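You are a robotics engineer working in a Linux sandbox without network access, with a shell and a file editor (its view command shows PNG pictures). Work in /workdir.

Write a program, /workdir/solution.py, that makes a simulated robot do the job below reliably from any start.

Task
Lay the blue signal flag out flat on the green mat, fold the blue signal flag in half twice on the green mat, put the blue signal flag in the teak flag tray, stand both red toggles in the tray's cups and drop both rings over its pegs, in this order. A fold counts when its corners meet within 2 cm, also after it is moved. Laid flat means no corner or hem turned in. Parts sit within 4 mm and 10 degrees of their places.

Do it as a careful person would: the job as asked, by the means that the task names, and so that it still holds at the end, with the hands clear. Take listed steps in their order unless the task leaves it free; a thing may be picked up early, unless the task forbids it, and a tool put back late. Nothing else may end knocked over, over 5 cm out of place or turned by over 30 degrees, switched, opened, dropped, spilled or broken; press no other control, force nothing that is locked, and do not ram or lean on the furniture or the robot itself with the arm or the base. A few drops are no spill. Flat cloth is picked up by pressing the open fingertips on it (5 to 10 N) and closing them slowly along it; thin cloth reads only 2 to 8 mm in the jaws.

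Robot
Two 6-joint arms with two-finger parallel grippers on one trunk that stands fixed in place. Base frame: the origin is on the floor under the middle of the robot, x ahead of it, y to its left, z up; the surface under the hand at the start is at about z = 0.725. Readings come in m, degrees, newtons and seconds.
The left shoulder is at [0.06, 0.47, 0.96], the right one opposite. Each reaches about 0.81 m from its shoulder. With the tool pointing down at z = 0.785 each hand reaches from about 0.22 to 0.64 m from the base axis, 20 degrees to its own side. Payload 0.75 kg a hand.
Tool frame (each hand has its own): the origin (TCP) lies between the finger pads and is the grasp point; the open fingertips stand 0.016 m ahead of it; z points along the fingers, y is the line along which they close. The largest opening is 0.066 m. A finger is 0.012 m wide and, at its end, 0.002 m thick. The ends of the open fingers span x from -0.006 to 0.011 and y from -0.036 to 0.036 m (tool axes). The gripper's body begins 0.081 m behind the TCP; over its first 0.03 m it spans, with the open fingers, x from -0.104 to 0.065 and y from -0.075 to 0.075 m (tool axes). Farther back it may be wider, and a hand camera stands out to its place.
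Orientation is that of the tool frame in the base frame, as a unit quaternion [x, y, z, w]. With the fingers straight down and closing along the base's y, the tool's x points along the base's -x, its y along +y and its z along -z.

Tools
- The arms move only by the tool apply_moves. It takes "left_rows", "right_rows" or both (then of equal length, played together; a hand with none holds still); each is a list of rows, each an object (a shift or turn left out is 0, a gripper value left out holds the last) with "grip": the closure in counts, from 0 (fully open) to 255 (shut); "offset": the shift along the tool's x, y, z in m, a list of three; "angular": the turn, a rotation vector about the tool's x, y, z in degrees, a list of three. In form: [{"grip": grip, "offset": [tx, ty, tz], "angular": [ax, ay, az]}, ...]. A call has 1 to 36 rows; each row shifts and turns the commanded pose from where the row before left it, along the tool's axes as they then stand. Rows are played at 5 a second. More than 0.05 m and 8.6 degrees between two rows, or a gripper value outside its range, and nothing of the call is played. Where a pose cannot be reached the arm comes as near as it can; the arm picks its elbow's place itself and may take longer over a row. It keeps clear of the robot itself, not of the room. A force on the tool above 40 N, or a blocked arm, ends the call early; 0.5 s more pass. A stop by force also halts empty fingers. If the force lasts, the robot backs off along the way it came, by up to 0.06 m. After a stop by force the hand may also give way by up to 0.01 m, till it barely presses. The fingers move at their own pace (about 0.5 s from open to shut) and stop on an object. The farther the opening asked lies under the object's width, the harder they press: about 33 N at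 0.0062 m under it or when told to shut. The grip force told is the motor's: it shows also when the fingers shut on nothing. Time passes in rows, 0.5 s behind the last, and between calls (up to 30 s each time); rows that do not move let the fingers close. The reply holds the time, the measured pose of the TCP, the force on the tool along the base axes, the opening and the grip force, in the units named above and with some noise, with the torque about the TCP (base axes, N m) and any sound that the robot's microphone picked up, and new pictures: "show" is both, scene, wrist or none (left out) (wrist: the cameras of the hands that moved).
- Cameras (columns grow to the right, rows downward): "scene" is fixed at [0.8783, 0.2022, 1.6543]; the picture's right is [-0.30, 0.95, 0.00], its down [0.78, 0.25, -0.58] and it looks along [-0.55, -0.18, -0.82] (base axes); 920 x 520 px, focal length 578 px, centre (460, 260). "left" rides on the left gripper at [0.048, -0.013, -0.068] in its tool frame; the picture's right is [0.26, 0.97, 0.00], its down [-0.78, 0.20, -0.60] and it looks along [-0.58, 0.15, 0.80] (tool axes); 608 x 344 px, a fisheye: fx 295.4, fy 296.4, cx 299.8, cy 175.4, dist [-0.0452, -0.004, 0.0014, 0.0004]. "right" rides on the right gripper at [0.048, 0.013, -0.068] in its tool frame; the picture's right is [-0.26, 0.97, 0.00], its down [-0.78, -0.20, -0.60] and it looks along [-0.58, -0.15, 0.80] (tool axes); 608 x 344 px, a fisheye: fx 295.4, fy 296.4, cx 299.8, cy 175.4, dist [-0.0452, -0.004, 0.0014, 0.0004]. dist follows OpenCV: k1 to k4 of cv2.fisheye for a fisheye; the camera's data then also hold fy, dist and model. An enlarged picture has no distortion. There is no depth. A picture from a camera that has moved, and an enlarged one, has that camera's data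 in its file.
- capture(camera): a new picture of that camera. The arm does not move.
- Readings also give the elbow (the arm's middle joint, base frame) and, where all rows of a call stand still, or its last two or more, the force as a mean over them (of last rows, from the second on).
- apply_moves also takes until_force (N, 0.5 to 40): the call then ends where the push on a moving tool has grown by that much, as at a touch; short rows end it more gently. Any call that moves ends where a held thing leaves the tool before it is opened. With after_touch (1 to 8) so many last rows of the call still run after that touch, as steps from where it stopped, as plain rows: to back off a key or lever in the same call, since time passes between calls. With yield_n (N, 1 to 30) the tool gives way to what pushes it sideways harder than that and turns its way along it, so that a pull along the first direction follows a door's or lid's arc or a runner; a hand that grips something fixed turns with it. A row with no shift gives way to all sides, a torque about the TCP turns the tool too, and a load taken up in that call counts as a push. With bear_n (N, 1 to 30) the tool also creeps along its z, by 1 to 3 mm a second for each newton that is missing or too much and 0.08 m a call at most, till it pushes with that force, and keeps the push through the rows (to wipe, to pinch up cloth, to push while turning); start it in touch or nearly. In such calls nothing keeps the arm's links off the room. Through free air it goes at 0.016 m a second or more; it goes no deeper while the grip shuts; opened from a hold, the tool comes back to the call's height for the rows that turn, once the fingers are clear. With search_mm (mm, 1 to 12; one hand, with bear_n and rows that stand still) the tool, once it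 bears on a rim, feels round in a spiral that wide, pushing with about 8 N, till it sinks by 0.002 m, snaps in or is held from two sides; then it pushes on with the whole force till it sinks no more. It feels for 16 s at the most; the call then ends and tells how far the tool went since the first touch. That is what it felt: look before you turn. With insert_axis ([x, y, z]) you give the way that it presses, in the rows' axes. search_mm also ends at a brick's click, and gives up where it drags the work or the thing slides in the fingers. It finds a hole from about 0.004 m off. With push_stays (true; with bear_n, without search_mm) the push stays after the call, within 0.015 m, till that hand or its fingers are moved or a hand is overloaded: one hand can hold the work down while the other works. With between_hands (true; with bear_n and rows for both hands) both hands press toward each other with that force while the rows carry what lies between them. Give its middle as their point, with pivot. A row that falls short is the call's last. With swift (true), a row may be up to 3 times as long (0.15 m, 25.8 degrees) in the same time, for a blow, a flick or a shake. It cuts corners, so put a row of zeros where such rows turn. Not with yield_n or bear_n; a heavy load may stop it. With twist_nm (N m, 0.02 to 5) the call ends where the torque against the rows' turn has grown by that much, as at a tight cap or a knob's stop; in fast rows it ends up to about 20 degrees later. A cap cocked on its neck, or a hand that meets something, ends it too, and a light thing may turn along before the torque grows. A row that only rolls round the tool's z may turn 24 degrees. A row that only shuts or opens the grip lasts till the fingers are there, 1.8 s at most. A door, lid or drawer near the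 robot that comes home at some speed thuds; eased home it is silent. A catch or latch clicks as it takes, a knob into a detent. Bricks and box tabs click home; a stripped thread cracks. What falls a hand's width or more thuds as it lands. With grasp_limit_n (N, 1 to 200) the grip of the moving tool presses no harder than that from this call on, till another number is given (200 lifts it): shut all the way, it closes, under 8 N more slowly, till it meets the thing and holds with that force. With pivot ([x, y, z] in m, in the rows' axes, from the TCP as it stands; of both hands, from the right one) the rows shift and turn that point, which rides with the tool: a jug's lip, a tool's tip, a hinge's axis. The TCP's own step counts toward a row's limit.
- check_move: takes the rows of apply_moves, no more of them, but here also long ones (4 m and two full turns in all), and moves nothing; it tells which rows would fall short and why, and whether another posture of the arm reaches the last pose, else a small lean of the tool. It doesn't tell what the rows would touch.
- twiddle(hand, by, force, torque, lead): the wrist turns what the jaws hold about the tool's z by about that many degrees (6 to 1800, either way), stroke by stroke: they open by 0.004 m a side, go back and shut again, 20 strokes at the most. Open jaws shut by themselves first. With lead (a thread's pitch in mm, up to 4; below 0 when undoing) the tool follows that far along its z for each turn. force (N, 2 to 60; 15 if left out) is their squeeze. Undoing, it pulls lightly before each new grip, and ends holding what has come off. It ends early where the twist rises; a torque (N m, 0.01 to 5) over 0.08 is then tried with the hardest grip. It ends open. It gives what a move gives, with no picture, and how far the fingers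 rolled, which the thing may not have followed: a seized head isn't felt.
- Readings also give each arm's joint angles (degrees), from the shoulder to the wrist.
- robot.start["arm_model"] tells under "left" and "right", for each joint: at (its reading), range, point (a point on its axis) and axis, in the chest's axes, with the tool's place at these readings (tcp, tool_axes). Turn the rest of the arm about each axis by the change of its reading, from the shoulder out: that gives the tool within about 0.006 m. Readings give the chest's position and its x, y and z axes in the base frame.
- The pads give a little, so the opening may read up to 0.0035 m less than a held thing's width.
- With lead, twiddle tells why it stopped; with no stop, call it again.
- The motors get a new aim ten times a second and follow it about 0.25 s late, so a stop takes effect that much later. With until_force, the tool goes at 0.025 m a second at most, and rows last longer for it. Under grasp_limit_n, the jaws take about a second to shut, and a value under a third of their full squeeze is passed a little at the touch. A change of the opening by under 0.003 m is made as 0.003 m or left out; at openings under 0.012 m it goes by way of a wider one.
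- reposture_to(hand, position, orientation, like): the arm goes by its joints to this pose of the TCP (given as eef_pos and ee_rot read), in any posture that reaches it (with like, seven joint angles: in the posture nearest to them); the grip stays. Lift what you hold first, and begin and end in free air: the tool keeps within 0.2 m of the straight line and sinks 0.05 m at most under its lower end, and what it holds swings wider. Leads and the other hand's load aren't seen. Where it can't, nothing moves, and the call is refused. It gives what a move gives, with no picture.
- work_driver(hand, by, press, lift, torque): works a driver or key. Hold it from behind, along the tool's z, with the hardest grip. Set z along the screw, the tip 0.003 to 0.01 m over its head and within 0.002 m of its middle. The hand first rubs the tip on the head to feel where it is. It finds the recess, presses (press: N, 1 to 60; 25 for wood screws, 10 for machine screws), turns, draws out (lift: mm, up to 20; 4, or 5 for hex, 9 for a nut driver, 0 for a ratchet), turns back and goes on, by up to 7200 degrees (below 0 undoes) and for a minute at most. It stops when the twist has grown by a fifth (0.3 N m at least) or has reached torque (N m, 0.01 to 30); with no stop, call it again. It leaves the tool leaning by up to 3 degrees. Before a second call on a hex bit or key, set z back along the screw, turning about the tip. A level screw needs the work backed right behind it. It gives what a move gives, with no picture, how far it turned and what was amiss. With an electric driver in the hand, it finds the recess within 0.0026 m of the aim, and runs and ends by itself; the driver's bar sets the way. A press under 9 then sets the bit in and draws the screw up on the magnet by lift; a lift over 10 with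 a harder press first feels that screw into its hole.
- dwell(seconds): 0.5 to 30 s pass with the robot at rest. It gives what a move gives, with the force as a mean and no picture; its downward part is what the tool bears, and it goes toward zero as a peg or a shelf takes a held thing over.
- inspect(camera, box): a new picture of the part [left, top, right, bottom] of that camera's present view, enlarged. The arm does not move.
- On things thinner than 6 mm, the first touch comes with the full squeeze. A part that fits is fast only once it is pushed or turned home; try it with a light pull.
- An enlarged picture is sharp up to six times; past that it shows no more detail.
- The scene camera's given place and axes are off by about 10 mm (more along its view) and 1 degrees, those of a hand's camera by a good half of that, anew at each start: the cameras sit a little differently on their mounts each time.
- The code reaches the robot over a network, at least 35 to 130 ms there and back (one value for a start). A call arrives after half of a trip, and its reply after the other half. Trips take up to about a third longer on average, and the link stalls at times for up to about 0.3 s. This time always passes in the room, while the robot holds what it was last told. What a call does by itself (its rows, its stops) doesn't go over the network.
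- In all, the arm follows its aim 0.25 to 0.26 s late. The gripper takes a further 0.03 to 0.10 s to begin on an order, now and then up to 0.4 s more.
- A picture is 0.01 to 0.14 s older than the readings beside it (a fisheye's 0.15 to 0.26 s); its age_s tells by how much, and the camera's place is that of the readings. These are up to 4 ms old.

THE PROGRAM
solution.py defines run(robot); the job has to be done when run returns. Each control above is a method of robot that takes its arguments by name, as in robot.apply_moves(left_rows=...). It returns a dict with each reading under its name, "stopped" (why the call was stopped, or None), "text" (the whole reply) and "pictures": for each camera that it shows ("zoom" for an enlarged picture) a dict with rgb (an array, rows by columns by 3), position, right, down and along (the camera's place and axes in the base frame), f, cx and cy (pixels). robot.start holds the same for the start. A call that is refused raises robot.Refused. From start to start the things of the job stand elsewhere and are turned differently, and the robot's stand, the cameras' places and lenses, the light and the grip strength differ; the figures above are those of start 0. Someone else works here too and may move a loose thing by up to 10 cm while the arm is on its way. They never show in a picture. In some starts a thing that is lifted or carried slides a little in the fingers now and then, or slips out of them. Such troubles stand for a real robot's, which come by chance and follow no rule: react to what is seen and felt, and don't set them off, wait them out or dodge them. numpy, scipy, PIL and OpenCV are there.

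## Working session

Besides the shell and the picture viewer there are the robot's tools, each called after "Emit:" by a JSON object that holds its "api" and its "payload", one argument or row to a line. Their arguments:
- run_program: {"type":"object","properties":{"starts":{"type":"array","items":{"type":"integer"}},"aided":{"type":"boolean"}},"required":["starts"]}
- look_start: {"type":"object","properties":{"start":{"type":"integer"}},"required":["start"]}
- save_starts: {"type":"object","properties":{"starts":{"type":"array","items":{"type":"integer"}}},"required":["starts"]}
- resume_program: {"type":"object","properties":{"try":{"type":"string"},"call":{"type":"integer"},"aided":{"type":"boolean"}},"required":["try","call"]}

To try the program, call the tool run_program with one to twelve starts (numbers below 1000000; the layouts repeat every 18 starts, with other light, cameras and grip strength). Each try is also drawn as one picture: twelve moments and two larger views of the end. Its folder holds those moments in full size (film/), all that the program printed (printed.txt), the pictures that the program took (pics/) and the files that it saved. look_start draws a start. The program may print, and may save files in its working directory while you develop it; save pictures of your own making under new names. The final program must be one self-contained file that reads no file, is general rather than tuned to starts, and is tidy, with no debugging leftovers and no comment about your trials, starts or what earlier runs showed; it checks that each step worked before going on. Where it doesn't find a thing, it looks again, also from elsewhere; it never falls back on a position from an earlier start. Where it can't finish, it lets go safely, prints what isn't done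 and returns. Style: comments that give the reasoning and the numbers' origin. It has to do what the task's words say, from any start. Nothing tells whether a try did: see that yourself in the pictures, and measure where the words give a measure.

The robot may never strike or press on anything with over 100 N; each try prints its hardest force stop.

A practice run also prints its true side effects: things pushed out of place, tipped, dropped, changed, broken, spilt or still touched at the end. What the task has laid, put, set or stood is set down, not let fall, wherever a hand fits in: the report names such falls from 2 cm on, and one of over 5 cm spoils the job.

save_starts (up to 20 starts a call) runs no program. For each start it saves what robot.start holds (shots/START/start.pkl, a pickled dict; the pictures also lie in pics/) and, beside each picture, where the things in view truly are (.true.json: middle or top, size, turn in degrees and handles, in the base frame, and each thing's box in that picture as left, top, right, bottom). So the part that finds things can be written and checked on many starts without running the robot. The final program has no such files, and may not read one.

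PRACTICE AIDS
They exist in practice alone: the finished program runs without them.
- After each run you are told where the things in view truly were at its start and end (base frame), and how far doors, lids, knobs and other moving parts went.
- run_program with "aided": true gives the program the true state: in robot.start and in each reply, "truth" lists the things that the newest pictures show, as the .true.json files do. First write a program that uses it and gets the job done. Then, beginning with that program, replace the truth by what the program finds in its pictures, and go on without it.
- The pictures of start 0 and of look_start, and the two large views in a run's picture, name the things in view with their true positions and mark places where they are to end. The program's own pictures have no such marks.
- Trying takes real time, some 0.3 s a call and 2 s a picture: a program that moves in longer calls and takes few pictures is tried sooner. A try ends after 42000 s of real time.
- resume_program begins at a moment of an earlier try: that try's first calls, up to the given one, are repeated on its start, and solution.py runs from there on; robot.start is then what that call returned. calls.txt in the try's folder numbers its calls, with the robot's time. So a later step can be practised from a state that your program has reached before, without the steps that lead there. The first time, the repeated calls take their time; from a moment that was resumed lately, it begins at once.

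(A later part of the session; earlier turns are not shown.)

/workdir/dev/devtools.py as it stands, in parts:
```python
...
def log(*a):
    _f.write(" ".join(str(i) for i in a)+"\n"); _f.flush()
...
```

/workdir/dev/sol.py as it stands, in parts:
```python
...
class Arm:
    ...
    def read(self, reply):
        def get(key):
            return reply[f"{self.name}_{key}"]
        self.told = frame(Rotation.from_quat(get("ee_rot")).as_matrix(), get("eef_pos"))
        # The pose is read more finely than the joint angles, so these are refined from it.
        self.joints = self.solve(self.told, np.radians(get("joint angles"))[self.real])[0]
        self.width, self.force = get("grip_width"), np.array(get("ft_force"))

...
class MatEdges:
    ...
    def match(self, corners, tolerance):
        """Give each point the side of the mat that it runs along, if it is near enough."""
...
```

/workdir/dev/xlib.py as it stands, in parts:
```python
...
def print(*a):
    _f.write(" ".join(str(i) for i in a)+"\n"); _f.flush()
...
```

```bash
cd /workdir && python3 - <<'E'
import glob,re
for f in sorted(glob.glob('runs/0[3-5]*_start*/log.txt')):
    L=open(f).read().split('\n')
    i=[k for k,l in enumerate(L) if l.startswith('P FOLD1')]
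    if not i: continue
    rest=L[i[0]:]
    if any(l.strip().startswith('short') for l in rest):
        print('==',f)
        for l in rest:
            if re.match(r'(P |Q |   grip|   short|   folded|TROUBLE)',l): print('  ',l[:150])
E
```

```text
== runs/052_start235/log.txt
   P FOLD1   t57 L short/in/z [-29, 45] [7, 1] R [-5, -6] [9, 4] at [363, 154] [359, -216] 0.45 0.743
      short [178, 6, 183, 9] [5, 5] True
   Q pinched t91 MAX 315 H 315 at [368,-40] [[-3,169,0],[-12,-144,9],[-12,-146,6],[26,121,4]] top 0.765 w65.8 w2.0 
      grip r w1.8 19.9
   Q FOLD2   t98 MAX 151 H 150 at [396,-11] [[-77,-13,17],[-36,-23,0],[46,0,2],[66,35,35]] top 0.8 w65.8 w14.5 
      folded size [170, 206, 0]
   Q seen    t112 MAX 151 H 150 at [396,-11] [[-77,-13,17],[-36,-23,0],[46,0,2],[66,35,35]] top 0.8 w65.8 w66.0 
   Q scooped t125 MAX 149 H 147 at [402,-19] [[-78,-8,14],[-36,-23,0],[48,2,1],[65,28,34]] top 0.796 w65.8 w1.8 
   Q in      t130 MAX 169 H 169 at [471,-365] [[-73,-39,35],[-54,-25,6],[69,52,30],[60,12,28]] top 0.795 w65.8 w1.8 
   Q seen    t136 MAX 169 H 169 at [472,-365] [[-74,-39,36],[-54,-25,6],[68,52,30],[59,12,28]] top 0.795 w65.8 w65.8 
   Q scooped t147 MAX 172 H 171 at [472,-378] [[-75,-39,37],[-58,-25,6],[71,50,17],[62,14,22]] top 0.788 w65.8 w1.8 
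   Q in      t150 MAX 182 H 180 at [471,-395] [[-76,-46,28],[-56,-34,6],[70,60,8],[62,20,14]] top 0.78 w65.8 w1.8 
   Q seen    t155 MAX 178 H 176 at [471,-394] [[-76,-42,30],[-56,-35,6],[70,57,8],[63,18,17]] top 0.783 w65.8 w65.8 
   Q down    t167 MAX 175 H 174 at [463,-390] [[-76,-38,21],[-57,-36,6],[71,56,8],[63,17,20]] top 0.786 w65.8 w65.5 
   Q SQ      t175 MAX 91 H 90 at [436,-358] [[-40,-18,9],[-24,-33,6],[30,39,20],[33,11,19]] top 0.785 w65.8 w11.8 
   Q down    t182 MAX 93 H 92 at [433,-359] [[-40,-18,9],[-25,-32,6],[31,40,22],[33,11,14]] top 0.77 w65.8 w32.0 
   Q SQ      t190 MAX 85 H 83 at [409,-353] [[-28,-16,16],[-21,-35,6],[17,39,21],[30,12,16]] top 0.771 w65.8 w11.5 
   Q down    t200 MAX 87 H 86 at [403,-340] [[-28,-17,16],[-22,-35,7],[18,41,21],[31,13,12]] top 0.771 w65.8 w65.5 
   Q SQ      t208 MAX 54 H 51 at [370,-327] [[-11,3,24],[-12,-27,6],[3,22,22],[20,4,15]] top 0.775 w65.8 w11.8 
   Q down    t219 MAX 45 H 44 at [357,-325] [[-10,4,17],[-10,-26,7],[0,17,14],[21,5,15]] top 0.775 w65.8 w29.0 
   Q SQ      t227 MAX 47 H 46 at [347,-312] [[-10,3,27],[-12,-26,6],[1,18,18],[19,6,16]] top 0.777 w65.8 w11.5 
   Q STOWED  t229 MAX 47 H 46 at [347,-312] [[-10,3,27],[-12,-26,6],[1,18,18],[19,6,16]] top 0.776 w65.8 w65.8 
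== runs/052_start251/log.txt
   P FOLD1   t57 L short/in/z [-17, 9] [15, 0] R [-9, -6] [11, 6] at [347, 151] [355, -213] 0.48 0.742
      short [166, 19, 167, 18] [10, 16] True
   Q pinched t92 MAX 297 H 297 at [362,-35] [[-14,146,0],[1,-146,10],[9,-148,5],[5,149,0]] top 0.755 w66.1 w3.2 
      grip r w2.6 17.2
   Q FOLD2   t100 MAX 36 H 36 at [318,-11] [[-20,-1,0],[6,-3,0],[16,3,0],[-2,1,0]] top 0.758 w66.1 w14.8 
      folded size [158, 160, 0]
   Q seen    t114 MAX 36 H 36 at [318,-11] [[-20,-1,0],[6,-3,0],[16,3,0],[-2,1,0]] top 0.758 w66.1 w65.8 
   Q scooped t128 MAX 38 H 38 at [312,-26] [[-22,-3,0],[7,-3,0],[16,4,0],[-1,3,0]] top 0.763 w66.1 w2.3 
   Q in      t134 MAX 36 H 36 at [393,-415] [[-21,6,8],[6,-3,6],[14,-3,6],[1,1,6]] top 0.768 w66.1 w2.3 
   Q seen    t144 MAX 34 H 34 at [395,-413] [[-18,9,10],[5,-5,6],[13,-5,6],[1,1,6]] top 0.766 w66.1 w66.1 
   Q STOWED  t148 MAX 34 H 34 at [395,-413] [[-18,9,10],[5,-5,6],[13,-5,6],[1,1,6]] top 0.766 w66.1 w66.1 
== runs/053_start235/log.txt
   P FOLD1   t117 L short/in/z [-40, 32] [0, 1] R [-9, -3] [8, 3] at [367, 158] [358, -216] 0.44 0.74
   Q pinched t137 MAX 292 H 292 at [363,-51] [[-31,149,0],[1,-136,8],[10,-140,3],[19,128,1]] top 0.758 w65.5 w1.8 
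      grip r w2.0 19.9
      short [183, 101, 175, 63] [96, 59] True
   P spread  t163 L short/in/z [-46, 29] [0, 2] R [-7, -3] [8, 4] at [377, 152] [363, -201] 0.38 0.739
      short [193, 26, 178, 19] [22, 23] True
   P spread  t175 L short/in/z [-44, 31] [0, 3] R [-7, -4] [10, 4] at [382, 142] [361, -210] 0.35 0.74
   Q re      t203 MAX 304 H 304 at [382,-51] [[-19,158,0],[-8,-145,10],[-3,-146,4],[29,132,3]] top 0.757 w65.5 w65.0 
   Q pinched t216 MAX 233 H 233 at [377,-54] [[-15,124,0],[-12,-108,11],[-7,-109,4],[32,93,3]] top 0.768 w65.5 w2.2 
      grip r w2.2 19.8
      short [211, 153, 183, 125] [145, 134] True
   P spread  t242 L short/in/z [-43, 36] [0, 0] R [-6, -2] [10, 3] at [376, 127] [364, -212] 0.27 0.741
      short [217, 39, 188, 19] [25, 35] False
   P spread  t258 L short/in/z [-46, 49] [0, 0] R [-6, -3] [10, 3] at [365, 145] [359, -206] 0.27 0.742
   Q pinched t283 MAX 265 H 265 at [363,-43] [[-4,144,0],[-21,-120,10],[-17,-121,2],[41,97,0]] top 0.754 w65.5 w2.2 
      grip r w2.2 20.1
      short [219, 115, 194, 87] [102, 99] False
   P spread  t310 L short/in/z [-35, 86] [0, 0] R [-3, -2] [9, 4] at [363, 136] [363, -207] 0.22 0.741
      short [231, 34, 192, 55] [30, 44] True
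   P spread  t325 L short/in/z [-31, 83] [0, 0] R [-4, -3] [9, 4] at [364, 135] [363, -206] 0.22 0.741
   Q re      t342 MAX 328 H 328 at [369,-55] [[-11,184,0],[-7,-143,9],[-4,-144,3],[21,102,1]] top 0.745 w65.5 w65.3 
   Q pinched t354 MAX 275 H 275 at [392,-49] [[48,152,0],[-37,-106,9],[-35,-110,4],[24,63,1]] top 0.755 w65.5 w2.5 
      grip r w2.5 20.1
   Q h0.12   t360 MAX 124 H 124 at [392,-37] [[43,63,0],[-36,-30,0],[-30,-37,0],[23,4,73]] top 0.87 w65.5 w2.5 
   Q h0.19   t361 MAX 104 H 72 at [383,-23] [[26,22,59],[-36,-14,69],[-20,3,56],[30,-10,146]] top 0.944 w65.5 w2.5 
== runs/053_start236/log.txt
   P FOLD1   t130 L short/in/z [-16, 13] [0, 0] R [3, -5] [12, 4] at [370, 219] [364, -152] 0.43 0.739
   Q re      t158 MAX 319 H 319 at [365,25] [[-6,162,0],[0,-153,12],[-4,-157,4],[10,148,0]] top 0.758 w64.9 w65.9 
   Q pinched t171 MAX 249 H 249 at [362,25] [[-13,126,0],[5,-118,12],[1,-123,5],[8,114,0]] top 0.76 w1.9 w65.9 
      grip l w2.1 20.3
      short [180, 124, 177, 127] [126, 130] True
   P spread  t198 L short/in/z [-15, 12] [2, 0] R [-3, -7] [11, 7] at [382, 206] [379, -118] 0.28 0.747
      short [204, 47, 204, 22] [27, 28] False
   P spread  t211 L short/in/z [-14, 13] [0, 0] R [-3, -10] [9, 5] at [368, 205] [368, -119] 0.27 0.748
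   Q pinched t231 MAX 246 H 246 at [360,35] [[-17,121,0],[6,-108,10],[11,-124,5],[2,110,0]] top 0.754 w2.3 w65.9 
      grip l w2.3 20.7
      short [206, 125, 206, 82] [106, 83] False
   P spread  t254 L short/in/z [-14, 12] [1, 0] R [-8, -15] [10, 4] at [374, 179] [366, -86] 0.22 0.746
      short [213, 95, 211, 31] [74, 45] False
   P spread  t269 L short/in/z [-11, 14] [0, 0] R [-2, -15] [23, 1] at [369, 187] [365, -116] 0.2 0.748
   Q re      t290 MAX 303 H 303 at [372,30] [[-3,151,1],[-4,-138,22],[0,-152,0],[8,138,0]] top 0.748 w64.5 w65.9 
   Q pinched t305 MAX 255 H 255 at [387,39] [[9,127,1],[-15,-110,20],[-9,-127,0],[16,109,0]] top 0.75 w2.3 w65.9 
      grip l w2.3 20.1
      short [211, 117, 228, 139] [110, 126] False
   P spread  t330 L short/in/z [-15, 17] [0, 0] R [-2, -13] [19, 0] at [373, 194] [367, -84] 0.18 0.746
      short [214, 85, 234, 52] [78, 59] True
   P spread  t343 L short/in/z [-13, 18] [0, 0] R [2, -10] [23, 0] at [375, 187] [367, -117] 0.18 0.748
   Q pinched t363 MAX 248 H 248 at [378,31] [[-3,125,0],[-3,-110,23],[-4,-123,0],[10,108,0]] top 0.758 w2.5 w65.9 
      grip l w2.5 19.8
   Q h0.12   t369 MAX 68 H 66 at [374,6] [[-9,19,14],[-13,-33,29],[-12,2,6],[35,13,17]] top 0.882 w2.5 w65.9 
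   Q h0.19   t371 MAX 70 H 69 at [368,17] [[-16,26,82],[2,-41,94],[-13,6,73],[27,10,82]] top 0.945 w2.5 w65.9 
== runs/053_start237/log.txt
   P FOLD1   t93 L short/in/z [-6, 0] [0, 0] R [-2, -5] [10, 3] at [363, 160] [355, -213] 0.45 0.741
   Q pinched t112 MAX 288 H 288 at [334,-21] [[6,138,0],[-12,-135,13],[-11,-145,2],[16,142,1]] top 0.754 w66.1 w2.2 
      grip r w2.2 17.3
      short [179, 81, 178, 51] [79, 46] True
   P spread  t136 L short/in/z [-10, -2] [0, 0] R [7, -6] [13, 2] at [371, 140] [372, -206] 0.38 0.743
      short [189, 26, 183, 35] [24, 21] True
   P spread  t148 L short/in/z [-11, -3] [0, 0] R [6, -6] [9, 3] at [375, 140] [371, -207] 0.37 0.744
   Q re      t168 MAX 333 H 333 at [370,-34] [[-3,162,0],[0,-160,9],[-5,-168,3],[7,166,0]] top 0.746 w66.1 w64.7 
   Q pinched t178 MAX 259 H 258 at [365,-34] [[-5,124,0],[-1,-122,11],[-6,-130,2],[11,128,0]] top 0.76 w66.1 w2.2 
      grip r w2.2 17.6
      short [197, 112, 185, 124] [110, 109] False
   P spread  t201 L short/in/z [-3, -1] [1, 0] R [-12, -24] [8, 4] at [384, 132] [377, -161] 0.24 0.746
      short [217, 62, 215, 41] [61, 44] True
   P spread  t218 L short/in/z [-12, 5] [0, 1] R [-13, -19] [11, 2] at [363, 134] [350, -195] 0.22 0.742
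   Q pinched t239 MAX 288 H 288 at [375,-34] [[2,141,0],[-15,-129,11],[-2,-147,3],[15,136,0]] top 0.767 w66.1 w2.2 
      grip r w2.2 17.5
      short [235, 82, 226, 103] [94, 83] False
   P spread  t263 L short/in/z [-14, 4] [0, 1] R [-11, -13] [11, 5] at [360, 118] [359, -200] 0.2 0.746
      short [220, 46, 242, 76] [56, 53] False
   P spread  t277 L short/in/z [-16, 5] [0, 0] R [-9, -14] [12, 4] at [366, 154] [358, -183] 0.19 0.74
   Q pinched t298 MAX 351 H 351 at [368,-19] [[-2,173,0],[-10,-164,12],[-1,-178,4],[14,168,0]] top 0.74 w66.1 w0.0 
      grip r w0.0 0.1
   Q h0.12   t304 MAX 351 H 351 at [368,-19] [[-2,173,0],[-10,-164,12],[-1,-178,4],[14,168,0]] top 0.74 w66.1 w0.0 
   Q h0.19   t306 MAX 351 H 351 at [368,-19] [[-2,173,0],[-10,-164,12],[-1,-178,4],[14,168,0]] top 0.74 w66.1 w0.0 
== runs/053_start239/log.txt
   P FOLD1   t123 L short/in/z [-21, 17] [0, 0] R [-6, -6] [10, 3] at [368, 158] [359, -216] 0.44 0.743
   Q re      t143 MAX 370 H 370 at [368,-35] [[-5,188,0],[-8,-178,10],[-3,-182,3],[15,172,0]] top 0.744 w65.9 w64.6 
   Q pinched t153 MAX 298 H 298 at [357,-36] [[-6,152,0],[-7,-142,10],[-4,-146,3],[18,137,0]] top 0.759 w65.9 w2.2 
      grip r w2.2 18.3
      short [181, 89, 183, 64] [89, 62] True
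   P spread  t179 L short/in/z [-24, 14] [0, 0] R [-4, -3] [9, 5] at [364, 141] [371, -211] 0.37 0.744
      short [188, 26, 196, 24] [24, 19] True
   P spread  t193 L short/in/z [-25, 15] [0, 0] R [-5, -4] [11, 5] at [362, 150] [370, -205] 0.36 0.744
   Q pinched t213 MAX 277 H 277 at [365,-33] [[-24,138,0],[6,-131,11],[10,-137,7],[7,130,0]] top 0.76 w65.9 w2.2 
      grip r w2.2 18.3
      short [190, 107, 198, 84] [108, 74] True
   P spread  t238 L short/in/z [-25, 15] [2, 0] R [-5, -4] [12, 9] at [382, 129] [361, -209] 0.29 0.745
      short [206, 40, 195, 27] [34, 23] True
   P spread  t250 L short/in/z [-27, 15] [0, 0] R [-4, -4] [9, 6] at [370, 135] [364, -201] 0.28 0.744
   Q pinched t275 MAX 265 H 265 at [363,-39] [[-3,136,0],[-13,-125,9],[-9,-129,6],[24,118,0]] top 0.762 w65.9 w2.2 
      grip r w2.2 18.5
      short [212, 123, 201, 75] [113, 82] True
   P spread  t300 L short/in/z [-20, 19] [0, 0] R [-2, -2] [8, 6] at [372, 121] [365, -201] 0.25 0.742
      short [217, 55, 200, 17] [47, 30] True
   P spread  t314 L short/in/z [-27, 20] [3, 0] R [-3, -1] [8, 5] at [360, 132] [364, -209] 0.24 0.737
   Q pinched t334 MAX 276 H 276 at [370,-45] [[-11,144,3],[-4,-129,8],[-1,-132,5],[15,118,0]] top 0.761 w65.9 w2.6 
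      grip r w2.6 17.6
   Q h0.12   t340 MAX 72 H 72 at [367,-46] [[-12,40,0],[-9,-32,1],[-6,-32,0],[26,25,14]] top 0.88 w65.9 w2.6 
   Q h0.19   t342 MAX 54 H 49 at [366,-47] [[-8,21,53],[-13,-22,53],[-8,-5,44],[28,6,76]] top 0.941 w65.9 w2.6 
== runs/053_start241/log.txt
   P FOLD1   t119 L short/in/z [-20, 12] [0, 0] R [-2, -2] [8, 4] at [363, 212] [365, -160] 0.41 0.739
   Q pinched t142 MAX 296 H 296 at [359,25] [[5,149,0],[-16,-139,9],[-14,-146,5],[26,136,0]] top 0.763 w1.8 w66.0 
      grip l w1.8 20.0
      short [181, 83, 186, 63] [81, 67] True
   P spread  t168 L short/in/z [-22, 7] [0, 0] R [-16, -11] [8, 5] at [362, 198] [372, -127] 0.3 0.748
      short [200, 53, 195, 20] [39, 34] True
   P spread  t181 L short/in/z [-23, 6] [0, 0] R [-15, -10] [7, 5] at [365, 197] [372, -126] 0.3 0.75
   Q pinched t211 MAX 229 H 229 at [355,14] [[-35,100,2],[13,-100,6],[28,-112,5],[-6,114,0]] top 0.756 w2.2 w66.0 
      grip l w2.2 19.9
      short [242, 149, 197, 76] [135, 102] False
   P spread  t237 L short/in/z [-26, 3] [0, 0] R [-21, -6] [8, 5] at [344, 179] [365, -124] 0.23 0.742
      short [233, 75, 195, 25] [65, 43] False
   P spread  t252 L short/in/z [-28, 1] [5, 0] R [-24, -6] [9, 6] at [361, 191] [367, -126] 0.22 0.74
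   Q pinched t273 MAX 245 H 245 at [380,33] [[-15,120,5],[-10,-115,9],[11,-124,6],[14,119,0]] top 0.762 w2.8 w66.0 
      grip l w2.8 20.1
      short [235, 124, 197, 96] [118, 100] True
   P spread  t297 L short/in/z [-26, 7] [0, 0] R [-25, -2] [9, 4] at [366, 206] [367, -116] 0.2 0.74
      short [239, 58, 201, 35] [54, 39] True
   P spread  t311 L short/in/z [-30, 3] [1, 0] R [-26, -5] [9, 5] at [360, 188] [365, -126] 0.2 0.745
   Q re      t341 MAX 264 H 264 at [380,39] [[-21,130,1],[-6,-123,9],[19,-132,5],[9,124,0]] top 0.756 w65.2 w66.0 
   Q pinched t357 MAX 208 H 208 at [388,48] [[-11,104,0],[-14,-91,9],[8,-103,4],[17,91,0]] top 0.761 w3.4 w66.0 
      grip l w3.2 19.9
   Q h0.12   t363 MAX 48 H 36 at [386,36] [[-13,18,9],[-17,-13,45],[13,-3,27],[17,-2,18]] top 0.883 w3.2 w66.0 
   Q h0.19   t365 MAX 54 H 39 at [384,37] [[-15,17,74],[-15,-22,112],[13,3,92],[16,1,83]] top 0.948 w3.2 w66.0 
== runs/053_start243/log.txt
   P FOLD1   t105 L short/in/z [-10, 3] [3, 3] R [-1, -3] [11, 6] at [364, 216] [355, -159] 0.44 0.742
   Q pinched t128 MAX 296 H 296 at [350,21] [[-11,147,2],[3,-146,14],[4,-149,7],[3,148,3]] top 0.757 w3.2 w65.9 
      grip l w2.6 20.7
      short [174, 84, 172, 64] [81, 59] True
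   P spread  t152 L short/in/z [-11, 1] [1, 0] R [-13, -4] [7, 7] at [366, 209] [375, -126] 0.32 0.743
      short [190, 45, 198, 38] [40, 27] True
   P spread  t164 L short/in/z [-13, 1] [10, 4] R [-13, -3] [8, 6] at [363, 207] [364, -134] 0.31 0.744
   Q pinched t186 MAX 266 H 266 at [367,29] [[-24,132,6],[12,-130,7],[22,-130,5],[-10,129,3]] top 0.761 w2.2 w65.9 
      grip l w2.2 20.1
      short [190, 116, 203, 105] [110, 91] True
   P spread  t210 L short/in/z [-13, 3] [2, 1] R [-12, -2] [7, 6] at [366, 201] [370, -122] 0.26 0.745
      short [190, 57, 210, 41] [56, 40] False
   P spread  t226 L short/in/z [-13, 2] [2, 1] R [-11, -1] [7, 5] at [363, 201] [370, -134] 0.25 0.741
   Q re      t249 MAX 278 H 278 at [369,33] [[-11,138,2],[-3,-137,7],[8,-139,5],[7,138,0]] top 0.754 w65.3 w65.9 
   Q pinched t260 MAX 192 H 192 at [359,41] [[-9,92,2],[-9,-88,5],[4,-98,5],[14,94,0]] top 0.753 w2.6 w65.9 
      grip l w2.6 20.0
      short [193, 184, 212, 157] [174, 155] False
   P spread  t285 L short/in/z [-22, 4] [0, 0] R [-14, -3] [7, 6] at [362, 218] [359, -124] 0.19 0.737
      short [220, 41, 223, 75] [40, 73] True
   P spread  t299 L short/in/z [-14, -2] [0, 0] R [-16, -10] [14, 5] at [371, 197] [365, -148] 0.16 0.74
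   Q pinched t318 MAX 357 H 357 at [376,23] [[-5,174,0],[-11,-170,14],[5,-180,5],[9,176,0]] top 0.74 w0.0 w65.9 
      grip l w0.0 10.8
   Q h0.12   t324 MAX 357 H 357 at [376,23] [[-5,174,0],[-11,-170,14],[5,-180,5],[9,176,0]] top 0.74 w0.0 w65.9 
   Q h0.19   t325 MAX 357 H 357 at [376,23] [[-5,174,0],[-11,-170,14],[5,-180,5],[9,176,0]] top 0.74 w0.0 w65.9 
== runs/053_start244/log.txt
   P FOLD1   t98 L short/in/z [0, 1] [1, 0] R [-2, -6] [9, 5] at [367, 154] [365, -219] 0.42 0.739
   Q re      t119 MAX 360 H 360 at [363,-37] [[-1,178,1],[-1,-174,9],[1,-182,4],[0,178,0]] top 0.748 w65.8 w64.5 
   Q pinched t134 MAX 284 H 284 at [357,-44] [[-3,137,0],[-2,-136,9],[-1,-143,5],[5,141,0]] top 0.758 w65.8 w2.0 
      grip r w2.0 20.2
      short [182, 95, 182, 91] [95, 92] True
   P spread  t159 L short/in/z [-7, -2] [0, 0] R [-8, -3] [8, 5] at [363, 148] [374, -201] 0.32 0.742
      short [203, 30, 196, 27] [22, 21] True
   P spread  t174 L short/in/z [-7, -1] [0, 0] R [-8, -2] [7, 5] at [363, 144] [367, -209] 0.31 0.742
   Q pinched t195 MAX 292 H 292 at [375,-33] [[-3,146,0],[-5,-144,7],[4,-146,5],[3,142,0]] top 0.759 w65.8 w2.0 
      grip r w2.0 20.5
      short [199, 83, 197, 101] [73, 87] True
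   P spread  t222 L short/in/z [-7, 3] [0, 0] R [-8, -2] [5, 5] at [365, 147] [367, -203] 0.26 0.744
      short [208, 29, 202, 58] [31, 43] False
   P spread  t236 L short/in/z [-6, 2] [0, 0] R [-7, -2] [4, 5] at [364, 145] [368, -202] 0.25 0.741
   Q pinched t262 MAX 290 H 290 at [382,-27] [[0,146,1],[-8,-144,4],[-1,-144,5],[8,144,0]] top 0.769 w65.8 w2.5 
      grip r w2.2 20.2
      short [209, 81, 205, 127] [92, 103] False
   P spread  t287 L short/in/z [-6, 0] [0, 0] R [-6, -2] [6, 7] at [365, 144] [364, -195] 0.23 0.739
      short [212, 35, 210, 22] [32, 20] True
   P spread  t300 L short/in/z [-6, 0] [0, 0] R [-6, -2] [6, 7] at [366, 134] [361, -195] 0.23 0.743
   Q pinched t320 MAX 232 H 232 at [345,-33] [[1,117,0],[-6,-114,8],[-1,-115,7],[6,111,2]] top 0.756 w65.8 w2.0 
      grip r w2.0 20.4
   Q h0.12   t326 MAX 21 H 21 at [355,-34] [[-1,12,5],[-8,-6,4],[-5,-7,4],[13,1,5]] top 0.879 w65.8 w2.0 
   Q h0.19   t328 MAX 35 H 35 at [353,-39] [[0,12,62],[-10,-19,64],[0,-5,55],[9,10,64]] top 0.94 w65.8 w2.0 
== runs/053_start245/log.txt
   P FOLD1   t116 L short/in/z [-22, 13] [0, 0] R [-1, -1] [10, 0] at [368, 218] [370, -158] 0.42 0.736
   Q pinched t138 MAX 296 H 296 at [372,23] [[-7,151,0],[-6,-145,10],[-5,-145,0],[18,139,0]] top 0.763 w1.5 w65.9 
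      grip l w1.9 20.1
      short [175, 88, 183, 71] [88, 76] True
   P spread  t162 L short/in/z [-63, -14] [0, 0] R [-7, -4] [12, 0] at [348, 174] [365, -143] 0.34 0.757
      short [188, 61, 181, 20] [52, 42] False
   P spread  t175 L short/in/z [-77, 6] [0, 0] R [-8, -1] [9, 0] at [365, 194] [367, -151] 0.3 0.742
   Q pinched t198 MAX 273 H 273 at [374,25] [[-16,126,0],[-27,-118,13],[-14,-136,0],[58,128,0]] top 0.753 w2.2 w65.9 
      grip l w2.2 20.4
      short [195, 118, 204, 81] [134, 89] False
   P spread  t225 L short/in/z [-51, 50] [0, 0] R [-15, -11] [10, 0] at [359, 197] [353, -139] 0.26 0.741
      short [217, 43, 187, 60] [30, 64] True
   P spread  t239 L short/in/z [-62, 32] [0, 0] R [-15, -15] [12, 0] at [360, 199] [366, -145] 0.26 0.74
   Q pinched t260 MAX 280 H 280 at [370,11] [[-30,142,0],[-10,-119,13],[5,-136,0],[36,112,0]] top 0.745 w2.2 w65.9 
      grip l w2.2 19.9
      short [208, 98, 207, 94] [133, 99] False
   P spread  t286 L short/in/z [-55, 45] [0, 0] R [-15, -15] [13, 0] at [360, 206] [359, -134] 0.24 0.742
      short [216, 22, 216, 44] [20, 53] True
   P spread  t300 L short/in/z [-68, 35] [0, 0] R [-18, -25] [22, 0] at [351, 211] [359, -125] 0.22 0.749
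   Q re      t326 MAX 311 H 311 at [380,25] [[-24,160,0],[-14,-126,21],[6,-150,0],[30,115,0]] top 0.761 w65.5 w65.9 
   Q pinched t338 MAX 250 H 250 at [380,27] [[-17,131,6],[-17,-98,22],[2,-118,0],[31,85,0]] top 0.767 w2.6 w65.9 
      grip l w3.0 19.7
   Q h0.12   t344 MAX 82 H 80 at [372,30] [[-19,43,19],[-19,-18,8],[1,-34,0],[36,9,51]] top 0.889 w3.0 w65.9 
   Q h0.19   t346 MAX 73 H 60 at [371,53] [[-16,24,88],[-21,-26,75],[5,9,55],[34,-9,119]] top 0.958 w3.0 w65.9 
== runs/053_start246/log.txt
   P FOLD1   t93 L short/in/z [-14, -2] [0, 0] R [-8, -2] [9, 4] at [355, 263] [352, -111] 0.45 0.737
   Q pinched t116 MAX 299 H 299 at [347,79] [[1,146,0],[-11,-147,10],[-5,-149,3],[16,149,0]] top 0.76 w3.1 w66.0 
      grip l w1.8 20.1
      short [172, 94, 170, 65] [86, 62] True
   P spread  t140 L short/in/z [-18, -9] [0, 1] R [-9, -5] [8, 3] at [368, 251] [368, -93] 0.4 0.746
      short [174, 35, 177, 28] [27, 24] True
   P spread  t152 L short/in/z [2, 6] [16, 18] R [-11, -4] [9, 5] at [395, 244] [362, -101] 0.36 0.745
   Q pinched t172 MAX 278 H 278 at [377,66] [[2,139,16],[-7,-135,9],[4,-139,5],[2,134,17]] top 0.759 w2.1 w66.0 
      grip l w2.1 20.0
      short [204, 104, 177, 83] [100, 80] True
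   P spread  t197 L short/in/z [10, 13] [0, 6] R [-18, -14] [7, 8] at [390, 232] [372, -76] 0.26 0.747
      short [227, 69, 190, 26] [59, 46] False
   P spread  t210 L short/in/z [-2, 13] [6, 12] R [-20, -11] [6, 4] at [360, 239] [367, -83] 0.23 0.745
   Q re      t233 MAX 292 H 292 at [368,64] [[-14,145,7],[3,-134,6],[23,-145,3],[-11,133,12]] top 0.748 w65.3 w66.0 
   Q pinched t246 MAX 235 H 235 at [378,73] [[3,117,8],[-11,-100,6],[8,-118,4],[1,101,12]] top 0.754 w2.6 w66.0 
      grip l w2.6 19.4
      short [235, 148, 190, 143] [145, 130] False
   P spread  t270 L short/in/z [-3, 15] [8, 7] R [-22, -11] [8, 5] at [363, 246] [371, -79] 0.2 0.741
      short [231, 56, 193, 35] [46, 42] True
   P spread  t283 L short/in/z [-6, 11] [7, 7] R [-27, -11] [4, 5] at [366, 250] [369, -83] 0.2 0.74
   Q pinched t307 MAX 280 H 280 at [376,84] [[-6,138,7],[-12,-125,4],[16,-141,4],[2,127,5]] top 0.749 w2.3 w66.0 
      grip l w2.6 20.1
   Q h0.12   t314 MAX 87 H 87 at [381,78] [[-25,28,0],[3,-22,0],[27,-41,0],[-4,36,9]] top 0.871 w2.3 w66.0 
   Q h0.19   t315 MAX 52 H 50 at [383,76] [[-21,5,57],[-5,-12,57],[29,1,42],[-2,6,63]] top 0.935 w2.3 w66.0 
== runs/053_start248/log.txt
   P FOLD1   t114 L short/in/z [-20, 15] [0, 0] R [0, -4] [11, 3] at [375, 124] [368, -250] 0.41 0.741
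   Q pinched t135 MAX 298 H 298 at [367,-73] [[-15,150,0],[2,-143,13],[1,-148,3],[13,140,0]] top 0.76 w66.0 w1.9 
      grip r w2.0 20.1
      short [186, 84, 182, 63] [85, 63] True
   P spread  t158 L short/in/z [-22, 13] [14, 1] R [-2, -1] [9, 8] at [390, 110] [364, -235] 0.32 0.746
      short [205, 37, 195, 20] [31, 37] False
   P spread  t173 L short/in/z [-22, 15] [0, 0] R [-3, -4] [9, 7] at [380, 114] [361, -237] 0.29 0.743
   Q re      t197 MAX 293 H 293 at [372,-53] [[1,150,0],[-11,-141,9],[-13,-143,7],[22,134,0]] top 0.758 w66.0 w65.1 
   Q pinched t207 MAX 211 H 211 at [367,-50] [[3,108,0],[-13,-96,9],[-16,-102,4],[26,91,0]] top 0.762 w66.0 w2.5 
      grip r w2.5 20.0
      short [216, 162, 190, 131] [157, 151] False
   P spread  t233 L short/in/z [-23, 17] [0, 0] R [1, 0] [6, 3] at [359, 105] [370, -248] 0.19 0.741
      short [224, 25, 212, 65] [36, 43] False
   P spread  t248 L short/in/z [-22, 17] [0, 0] R [3, 4] [4, 1] at [368, 114] [365, -245] 0.21 0.739
   Q pinched t269 MAX 359 H 359 at [371,-69] [[-3,183,0],[-7,-176,4],[-9,-172,1],[19,166,0]] top 0.739 w66.0 w0.0 
      grip r w0.0 14.1
      short [224, 20, 217, 45] [36, 42] True
   P spread  t295 L short/in/z [-24, 16] [1, 0] R [2, 3] [6, 2] at [365, 112] [360, -245] 0.2 0.739
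      short [224, 22, 216, 46] [36, 42] True
   P spread  t309 L short/in/z [-24, 17] [1, 0] R [-2, 0] [5, 3] at [368, 124] [359, -233] 0.2 0.738
   Q re      t329 MAX 357 H 357 at [370,-59] [[-2,183,1],[-11,-174,5],[-9,-174,3],[22,166,0]] top 0.738 w66.0 w65.1 
   Q pinched t340 MAX 357 H 357 at [370,-59] [[-2,183,1],[-11,-174,5],[-9,-174,3],[22,166,0]] top 0.738 w66.0 w0.0 
      grip r w0.0 26.0
   Q h0.12   t346 MAX 357 H 357 at [370,-59] [[-2,183,1],[-11,-174,5],[-9,-174,3],[22,166,0]] top 0.738 w66.0 w0.0 
   Q h0.19   t347 MAX 357 H 357 at [370,-59] [[-2,183,1],[-11,-174,5],[-9,-174,3],[22,166,0]] top 0.738 w66.0 w0.0 
== runs/053_start249/log.txt
   P FOLD1   t104 L short/in/z [-5, 1] [1, 0] R [-5, -5] [9, 4] at [368, 158] [365, -215] 0.43 0.74
   Q re      t130 MAX 316 H 316 at [353,-52] [[-10,156,0],[6,-156,11],[5,-158,4],[-1,158,0]] top 0.756 w66.0 w65.3 
   Q pinched t142 MAX 244 H 244 at [346,-55] [[-8,117,0],[2,-120,10],[1,-121,5],[6,123,0]] top 0.761 w66.0 w2.3 
      grip r w2.3 26.0
      short [184, 140, 179, 102] [141, 97] True
   P spread  t167 L short/in/z [-10, -7] [0, 0] R [-7, 4] [9, 2] at [366, 148] [371, -198] 0.32 0.739
      short [188, 34, 191, 38] [30, 14] False
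   P spread  t181 L short/in/z [0, -3] [1, 0] R [-13, 2] [9, 2] at [379, 139] [369, -201] 0.29 0.741
   Q pinched t200 MAX 279 H 279 at [378,-35] [[-2,136,1],[-5,-140,9],[8,-136,2],[0,140,0]] top 0.758 w66.0 w1.8 
      grip r w1.8 26.4
      short [208, 98, 193, 98] [92, 87] True
   P spread  t224 L short/in/z [3, 3] [1, 0] R [-29, -10] [7, 2] at [375, 122] [371, -170] 0.23 0.75
      short [214, 87, 201, 25] [58, 54] False
   P spread  t238 L short/in/z [4, 4] [1, 0] R [-25, 1] [7, 3] at [373, 121] [373, -194] 0.22 0.746
   Q re      t257 MAX 300 H 300 at [378,-32] [[-6,150,0],[-5,-149,7],[21,-149,4],[-9,148,0]] top 0.748 w66.0 w65.0 
   Q pinched t267 MAX 223 H 223 at [377,-32] [[-7,110,0],[-6,-106,7],[20,-111,4],[-8,107,0]] top 0.756 w66.0 w2.3 
      grip r w2.3 25.9
      short [218, 166, 206, 102] [162, 109] True
   P spread  t292 L short/in/z [2, 11] [0, 0] R [-25, -4] [8, 1] at [376, 84] [370, -176] 0.2 0.747
      short [219, 115, 210, 48] [100, 83] False
   P spread  t306 L short/in/z [2, 13] [1, 3] R [-23, 9] [7, 1] at [357, 145] [357, -174] 0.2 0.742
   Q pinched t327 MAX 261 H 261 at [379,-17] [[-1,132,0],[-7,-129,7],[15,-119,2],[-7,115,3]] top 0.754 w66.0 w2.1 
      grip r w2.1 25.9
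   Q h0.12   t334 MAX 72 H 72 at [374,-8] [[-7,40,4],[-10,-24,0],[24,-24,2],[-6,8,6]] top 0.873 w66.0 w2.1 
   Q h0.19   t335 MAX 40 H 40 at [375,-19] [[-9,17,69],[-7,-10,68],[24,-5,75],[-7,-1,83]] top 0.95 w66.0 w2.1 
== runs/053_start251/log.txt
   P FOLD1   t91 L short/in/z [1, 2] [0, 0] R [1, -6] [12, 8] at [365, 159] [363, -212] 0.43 0.743
   Q pinched t114 MAX 304 H 304 at [353,-38] [[-6,150,0],[6,-145,13],[5,-154,7],[-5,148,0]] top 0.756 w65.8 w5.2 
      grip r w2.3 16.8
      short [180, 76, 179, 65] [74, 65] True
   P spread  t137 L short/in/z [12, 12] [0, 4] R [1, -7] [13, 13] at [391, 129] [372, -204] 0.35 0.751
      short [192, 52, 187, 26] [33, 36] True
   P spread  t150 L short/in/z [9, 11] [0, 4] R [1, -7] [13, 13] at [382, 125] [368, -206] 0.34 0.751
   Q re      t170 MAX 313 H 313 at [375,-47] [[6,157,0],[0,-149,13],[-2,-156,12],[-3,147,5]] top 0.755 w65.8 w65.5 
   Q pinched t180 MAX 225 H 225 at [364,-45] [[9,114,0],[-4,-105,10],[-8,-110,11],[4,102,5]] top 0.764 w65.8 w2.3 
      grip r w2.3 17.3
      short [209, 151, 186, 113] [149, 121] True
   P spread  t204 L short/in/z [13, 20] [0, 4] R [2, -7] [13, 12] at [377, 119] [381, -193] 0.28 0.748
      short [219, 59, 203, 24] [63, 46] False
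   P spread  t219 L short/in/z [7, 21] [3, 5] R [1, -8] [12, 11] at [371, 115] [368, -206] 0.27 0.746
   Q pinched t240 MAX 260 H 260 at [363,-51] [[4,132,2],[0,-119,10],[-1,-128,10],[-2,113,5]] top 0.754 w65.8 w2.3 
      grip r w2.3 17.2
      short [222, 122, 198, 90] [115, 107] False
   P spread  t266 L short/in/z [12, 43] [0, 4] R [1, -8] [9, 9] at [368, 130] [368, -204] 0.23 0.743
      short [237, 31, 198, 36] [26, 32] True
   P spread  t280 L short/in/z [22, 56] [0, 4] R [-9, -19] [7, 9] at [376, 145] [369, -192] 0.22 0.743
   Q pinched t308 MAX 299 H 299 at [387,-39] [[18,155,0],[-8,-123,7],[7,-144,9],[-17,112,4]] top 0.751 w65.8 w2.3 
      grip r w2.3 17.5
   Q h0.12   t315 MAX 115 H 115 at [403,-43] [[8,64,1],[-1,-40,0],[17,-52,4],[-23,29,27]] top 0.873 w65.8 w2.3 
   Q h0.19   t316 MAX 86 H 71 at [396,-44] [[-2,33,57],[8,-37,57],[20,-15,35],[-27,17,99]] top 0.943 w65.8 w2.3 
== runs/057_start236/log.txt
   P FOLD1   t65 L short/in/z [2, 7] [3, 12] R [-1, 0] [0, 1] at [453, 216] [443, -163] 0.47 0.743
      grip l w1.9 32.8
      grip l w2.1 20.5
   P reopen  t103 L short/in/z [6, 8] [3, 12] R [1, 0] [0, 1] at [447, 205] [423, -140] 0.42 0.746
      grip l w2.1 32.7
      grip l w2.1 20.0
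   P reopen  t132 L short/in/z [6, 7] [3, 12] R [3, -5] [0, 0] at [435, 202] [410, -121] 0.38 0.757
      grip l w2.7 3.2
      grip l w2.1 19.5
   P reopen  t155 L short/in/z [7, 8] [3, 12] R [3, -7] [0, 0] at [441, 184] [408, -105] 0.34 0.763
      grip l w2.1 32.6
      grip l w2.1 20.1
   P reopen  t178 L short/in/z [5, 11] [2, 12] R [0, -11] [0, 0] at [432, 182] [417, -83] 0.32 0.769
      grip l w2.9 8.3
      grip l w2.3 20.2
   P reopen  t204 L short/in/z [5, 8] [3, 12] R [-6, -8] [0, 6] at [435, 173] [407, -77] 0.29 0.771
      grip l w2.7 4.3
      grip l w2.1 20.5
   Q FOLD2   t226 MAX 188 H 187 at [416,8] [[45,76,2],[-59,-42,0],[-24,-98,22],[38,64,12]] top 0.769 w15.3 w65.9 
      folded size [154, 228, 0]
      short [171, 126, 214, 197] [124, 208] True width 257
      short [282, 18, 221, 37] [17, 14] False width 358
      short [287, 27, 220, 32] [23, 15] False width 358
      short [287, 26, 219, 33] [22, 13] False width 359
      short [287, 25, 221, 33] [21, 14] False width 358
      short [287, 25, 220, 33] [23, 14] False width 358
   TROUBLE the second fold does not come about
```

```bash
cd /workdir && for f in runs/057_start*/log.txt; do echo "== $f"; grep -E '^(P FOLD1|K |P reopen)' $f | head -4 | cut -c1-200; done
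```

```text
== runs/057_start235/log.txt
P FOLD1   t60 L short/in/z [5, 7] [3, 11] R [-1, 1] [0, 0] at [449, 159] [447, -220] 0.46 0.742
K r t100 w 2.0 off -8.6 zero -1.0 at [388, -36, 0] true -7.3 C [[60,144,3],[66,-156,0],[68,-155,0],[52,138,11]] top 0.758
P reopen  t109 L short/in/z [9, 5] [2, 11] R [-1, 2] [0, 0] at [452, 123] [443, -214] 0.41 0.755
K r t123 w 2.0 off -1.4 zero -1.0 at [384, -27, 1] true -20.8 C [[71,113,2],[71,-153,0],[73,-149,0],[61,104,13]] top 0.763
== runs/057_start236/log.txt
P FOLD1   t65 L short/in/z [2, 7] [3, 12] R [-1, 0] [0, 1] at [453, 216] [443, -163] 0.47 0.743
K l t94 w 2.1 off -1.5 zero -0.7 at [388, 32, 2] true -5.6 C [[70,149,3],[52,-158,0],[54,-158,1],[65,144,12]] top 0.758
P reopen  t103 L short/in/z [6, 8] [3, 12] R [1, 0] [0, 1] at [447, 205] [423, -140] 0.42 0.746
K l t124 w 2.1 off 4.8 zero -0.7 at [385, 35, 2] true 2.4 C [[61,140,3],[48,-129,0],[46,-135,0],[55,133,13]] top 0.764
== runs/057_start237/log.txt
P FOLD1   t55 L short/in/z [3, 5] [3, 14] R [1, 1] [0, 1] at [452, 158] [445, -221] 0.47 0.742
K r t78 w 2.5 off -6.4 zero -1.6 at [387, -31, 1] true -11.1 C [[74,140,2],[64,-158,0],[66,-156,0],[70,131,15]] top 0.769
P reopen  t91 L short/in/z [5, 7] [2, 16] R [-2, 1] [0, 1] at [449, 134] [433, -209] 0.4 0.752
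K r t106 w 2.2 off 1.1 zero -1.6 at [385, -32, 2] true -4.2 C [[68,133,2],[49,-141,0],[57,-137,0],[62,127,17]] top 0.762
== runs/057_start239/log.txt
P FOLD1   t65 L short/in/z [-5, 11] [2, 11] R [6, -6] [0, 0] at [444, 164] [456, -214] 0.47 0.745
K r t90 w 1.9 off 0.1 zero 0.7 at [390, -33, 0] true 0.2 C [[63,159,3],[56,-150,0],[51,-157,0],[64,149,12]] top 0.764
P reopen  t99 L short/in/z [1, 11] [3, 11] R [6, -9] [0, 0] at [459, 141] [456, -187] 0.41 0.756
K r t114 w 2.2 off 5.7 zero 0.7 at [391, -21, 0] true -10.0 C [[77,121,3],[72,-131,0],[68,-140,6],[75,109,12]] top 0.765
== runs/057_start241/log.txt
P FOLD1   t78 L short/in/z [-7, 13] [2, 12] R [-3, -3] [0, 0] at [438, 216] [440, -164] 0.45 0.745
K l t104 w 2.2 off -0.3 zero 0.7 at [383, 24, 0] true -1.7 C [[68,154,2],[60,-147,0],[63,-152,0],[69,140,12]] top 0.763
P reopen  t113 L short/in/z [0, 14] [2, 12] R [3, -8] [0, 0] at [450, 197] [439, -138] 0.4 0.753
K l t129 w 2.0 off -0.9 zero 0.7 at [383, 26, 0] true 1.7 C [[73,136,2],[70,-121,0],[68,-134,0],[72,124,12]] top 0.762
== runs/057_start243/log.txt
P FOLD1   t63 L short/in/z [4, 13] [2, 13] R [11, -3] [1, 0] at [448, 222] [458, -157] 0.47 0.744
K l t82 w 2.2 off 0.8 zero 0.8 at [395, 28, 1] true 3.6 C [[77,147,2],[83,-133,2],[74,-139,0],[67,138,12]] top 0.763
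P reopen  t92 L short/in/z [8, 16] [3, 11] R [8, -1] [0, 1] at [453, 196] [470, -133] 0.42 0.751
K l t115 w 2.2 off 0.2 zero 0.8 at [394, 25, 1] true 5.9 C [[65,134,3],[79,-112,2],[71,-118,0],[55,120,11]] top 0.767
== runs/057_start244/log.txt
P FOLD1   t62 L short/in/z [-3, 4] [2, 12] R [0, 1] [0, 0] at [448, 153] [444, -226] 0.45 0.746
K r t84 w 2.2 off -5.8 zero -1.0 at [387, -35, 0] true -15.3 C [[82,134,2],[60,-159,0],[62,-158,0],[84,122,18]] top 0.756
P reopen  t94 L short/in/z [-1, 5] [2, 11] R [-2, 1] [0, 0] at [445, 136] [437, -207] 0.39 0.756
K r t110 w 2.0 off 8.9 zero -1.0 at [390, -34, 0] true -4.9 C [[58,135,3],[53,-141,0],[56,-142,0],[59,128,13]] top 0.765
== runs/057_start245/log.txt
P FOLD1   t57 L short/in/z [5, 4] [3, 12] R [-4, 4] [0, 0] at [450, 217] [446, -162] 0.46 0.743
K l t78 w 2.2 off 3.7 zero 0.3 at [392, 27, -1] true 5.1 C [[64,156,3],[65,-147,0],[69,-143,0],[57,153,12]] top 0.757
P reopen  t88 L short/in/z [7, 3] [3, 13] R [-4, 5] [0, 0] at [451, 209] [452, -130] 0.42 0.753
K l t102 w 2.2 off 8.2 zero 0.3 at [394, 39, 0] true 4.4 C [[66,138,2],[70,-129,0],[75,-126,0],[58,134,14]] top 0.759
== runs/057_start246/log.txt
P FOLD1   t58 L short/in/z [-3, 5] [3, 13] R [-4, 1] [0, 0] at [447, 266] [441, -113] 0.45 0.743
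K l t79 w 1.8 off 1.8 zero -1.3 at [390, 75, 0] true -1.9 C [[64,157,3],[50,-159,0],[56,-158,0],[64,153,12]] top 0.764
P reopen  t88 L short/in/z [3, 3] [3, 12] R [-4, -4] [0, 0] at [472, 233] [439, -96] 0.39 0.754
K l t103 w 2.1 off 3.6 zero -1.3 at [388, 76, 0] true -9.3 C [[91,119,3],[52,-137,0],[57,-140,0],[87,120,14]] top 0.766
== runs/057_start248/log.txt
P FOLD1   t70 L short/in/z [6, 9] [3, 13] R [7, -3] [0, 0] at [453, 124] [449, -254] 0.47 0.743
K r t97 w 1.6 off 1.7 zero -1.7 at [390, -72, 2] true 2.4 C [[53,164,2],[62,-153,0],[55,-155,0],[43,155,12]] top 0.761
P reopen  t106 L short/in/z [8, 12] [2, 12] R [12, -7] [0, 0] at [418, 120] [452, -218] 0.41 0.754
K r t120 w 2.2 off -2.6 zero -1.7 at [387, -72, 2] true 22.2 C [[37,160,3],[71,-104,0],[61,-115,0],[29,148,13]] top 0.764
== runs/057_start249/log.txt
P FOLD1   t59 L short/in/z [-6, 9] [3, 13] R [-3, -2] [0, 0] at [436, 164] [436, -215] 0.43 0.746
K r t78 w 1.8 off -4.7 zero -2.3 at [383, -27, 1] true -5.1 C [[55,148,2],[64,-153,0],[68,-155,0],[59,139,14]] top 0.76
P reopen  t86 L short/in/z [-2, 8] [3, 12] R [-2, -3] [0, 0] at [445, 132] [447, -194] 0.36 0.749
K r t106 w 2.1 off 4.6 zero -2.3 at [380, -16, 1] true -12.2 C [[61,120,3],[77,-138,0],[79,-141,0],[62,112,11]] top 0.763
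== runs/057_start251/log.txt
P FOLD1   t60 L short/in/z [-1, 10] [3, 11] R [-16, -18] [0, 0] at [449, 160] [435, -204] 0.45 0.743
K r t80 w 2.0 off 3.8 zero 0.1 at [387, -35, 1] true 9.9 C [[71,154,3],[60,-122,0],[78,-141,0],[68,147,12]] top 0.768
P reopen  t89 L short/in/z [3, 8] [3, 11] R [-19, -17] [0, 0] at [462, 126] [435, -178] 0.39 0.76
K r t103 w 2.3 off -2.2 zero 0.1 at [383, -33, 1] true 1.6 C [[74,130,2],[52,-114,0],[75,-128,0],[71,120,11]] top 0.765
```

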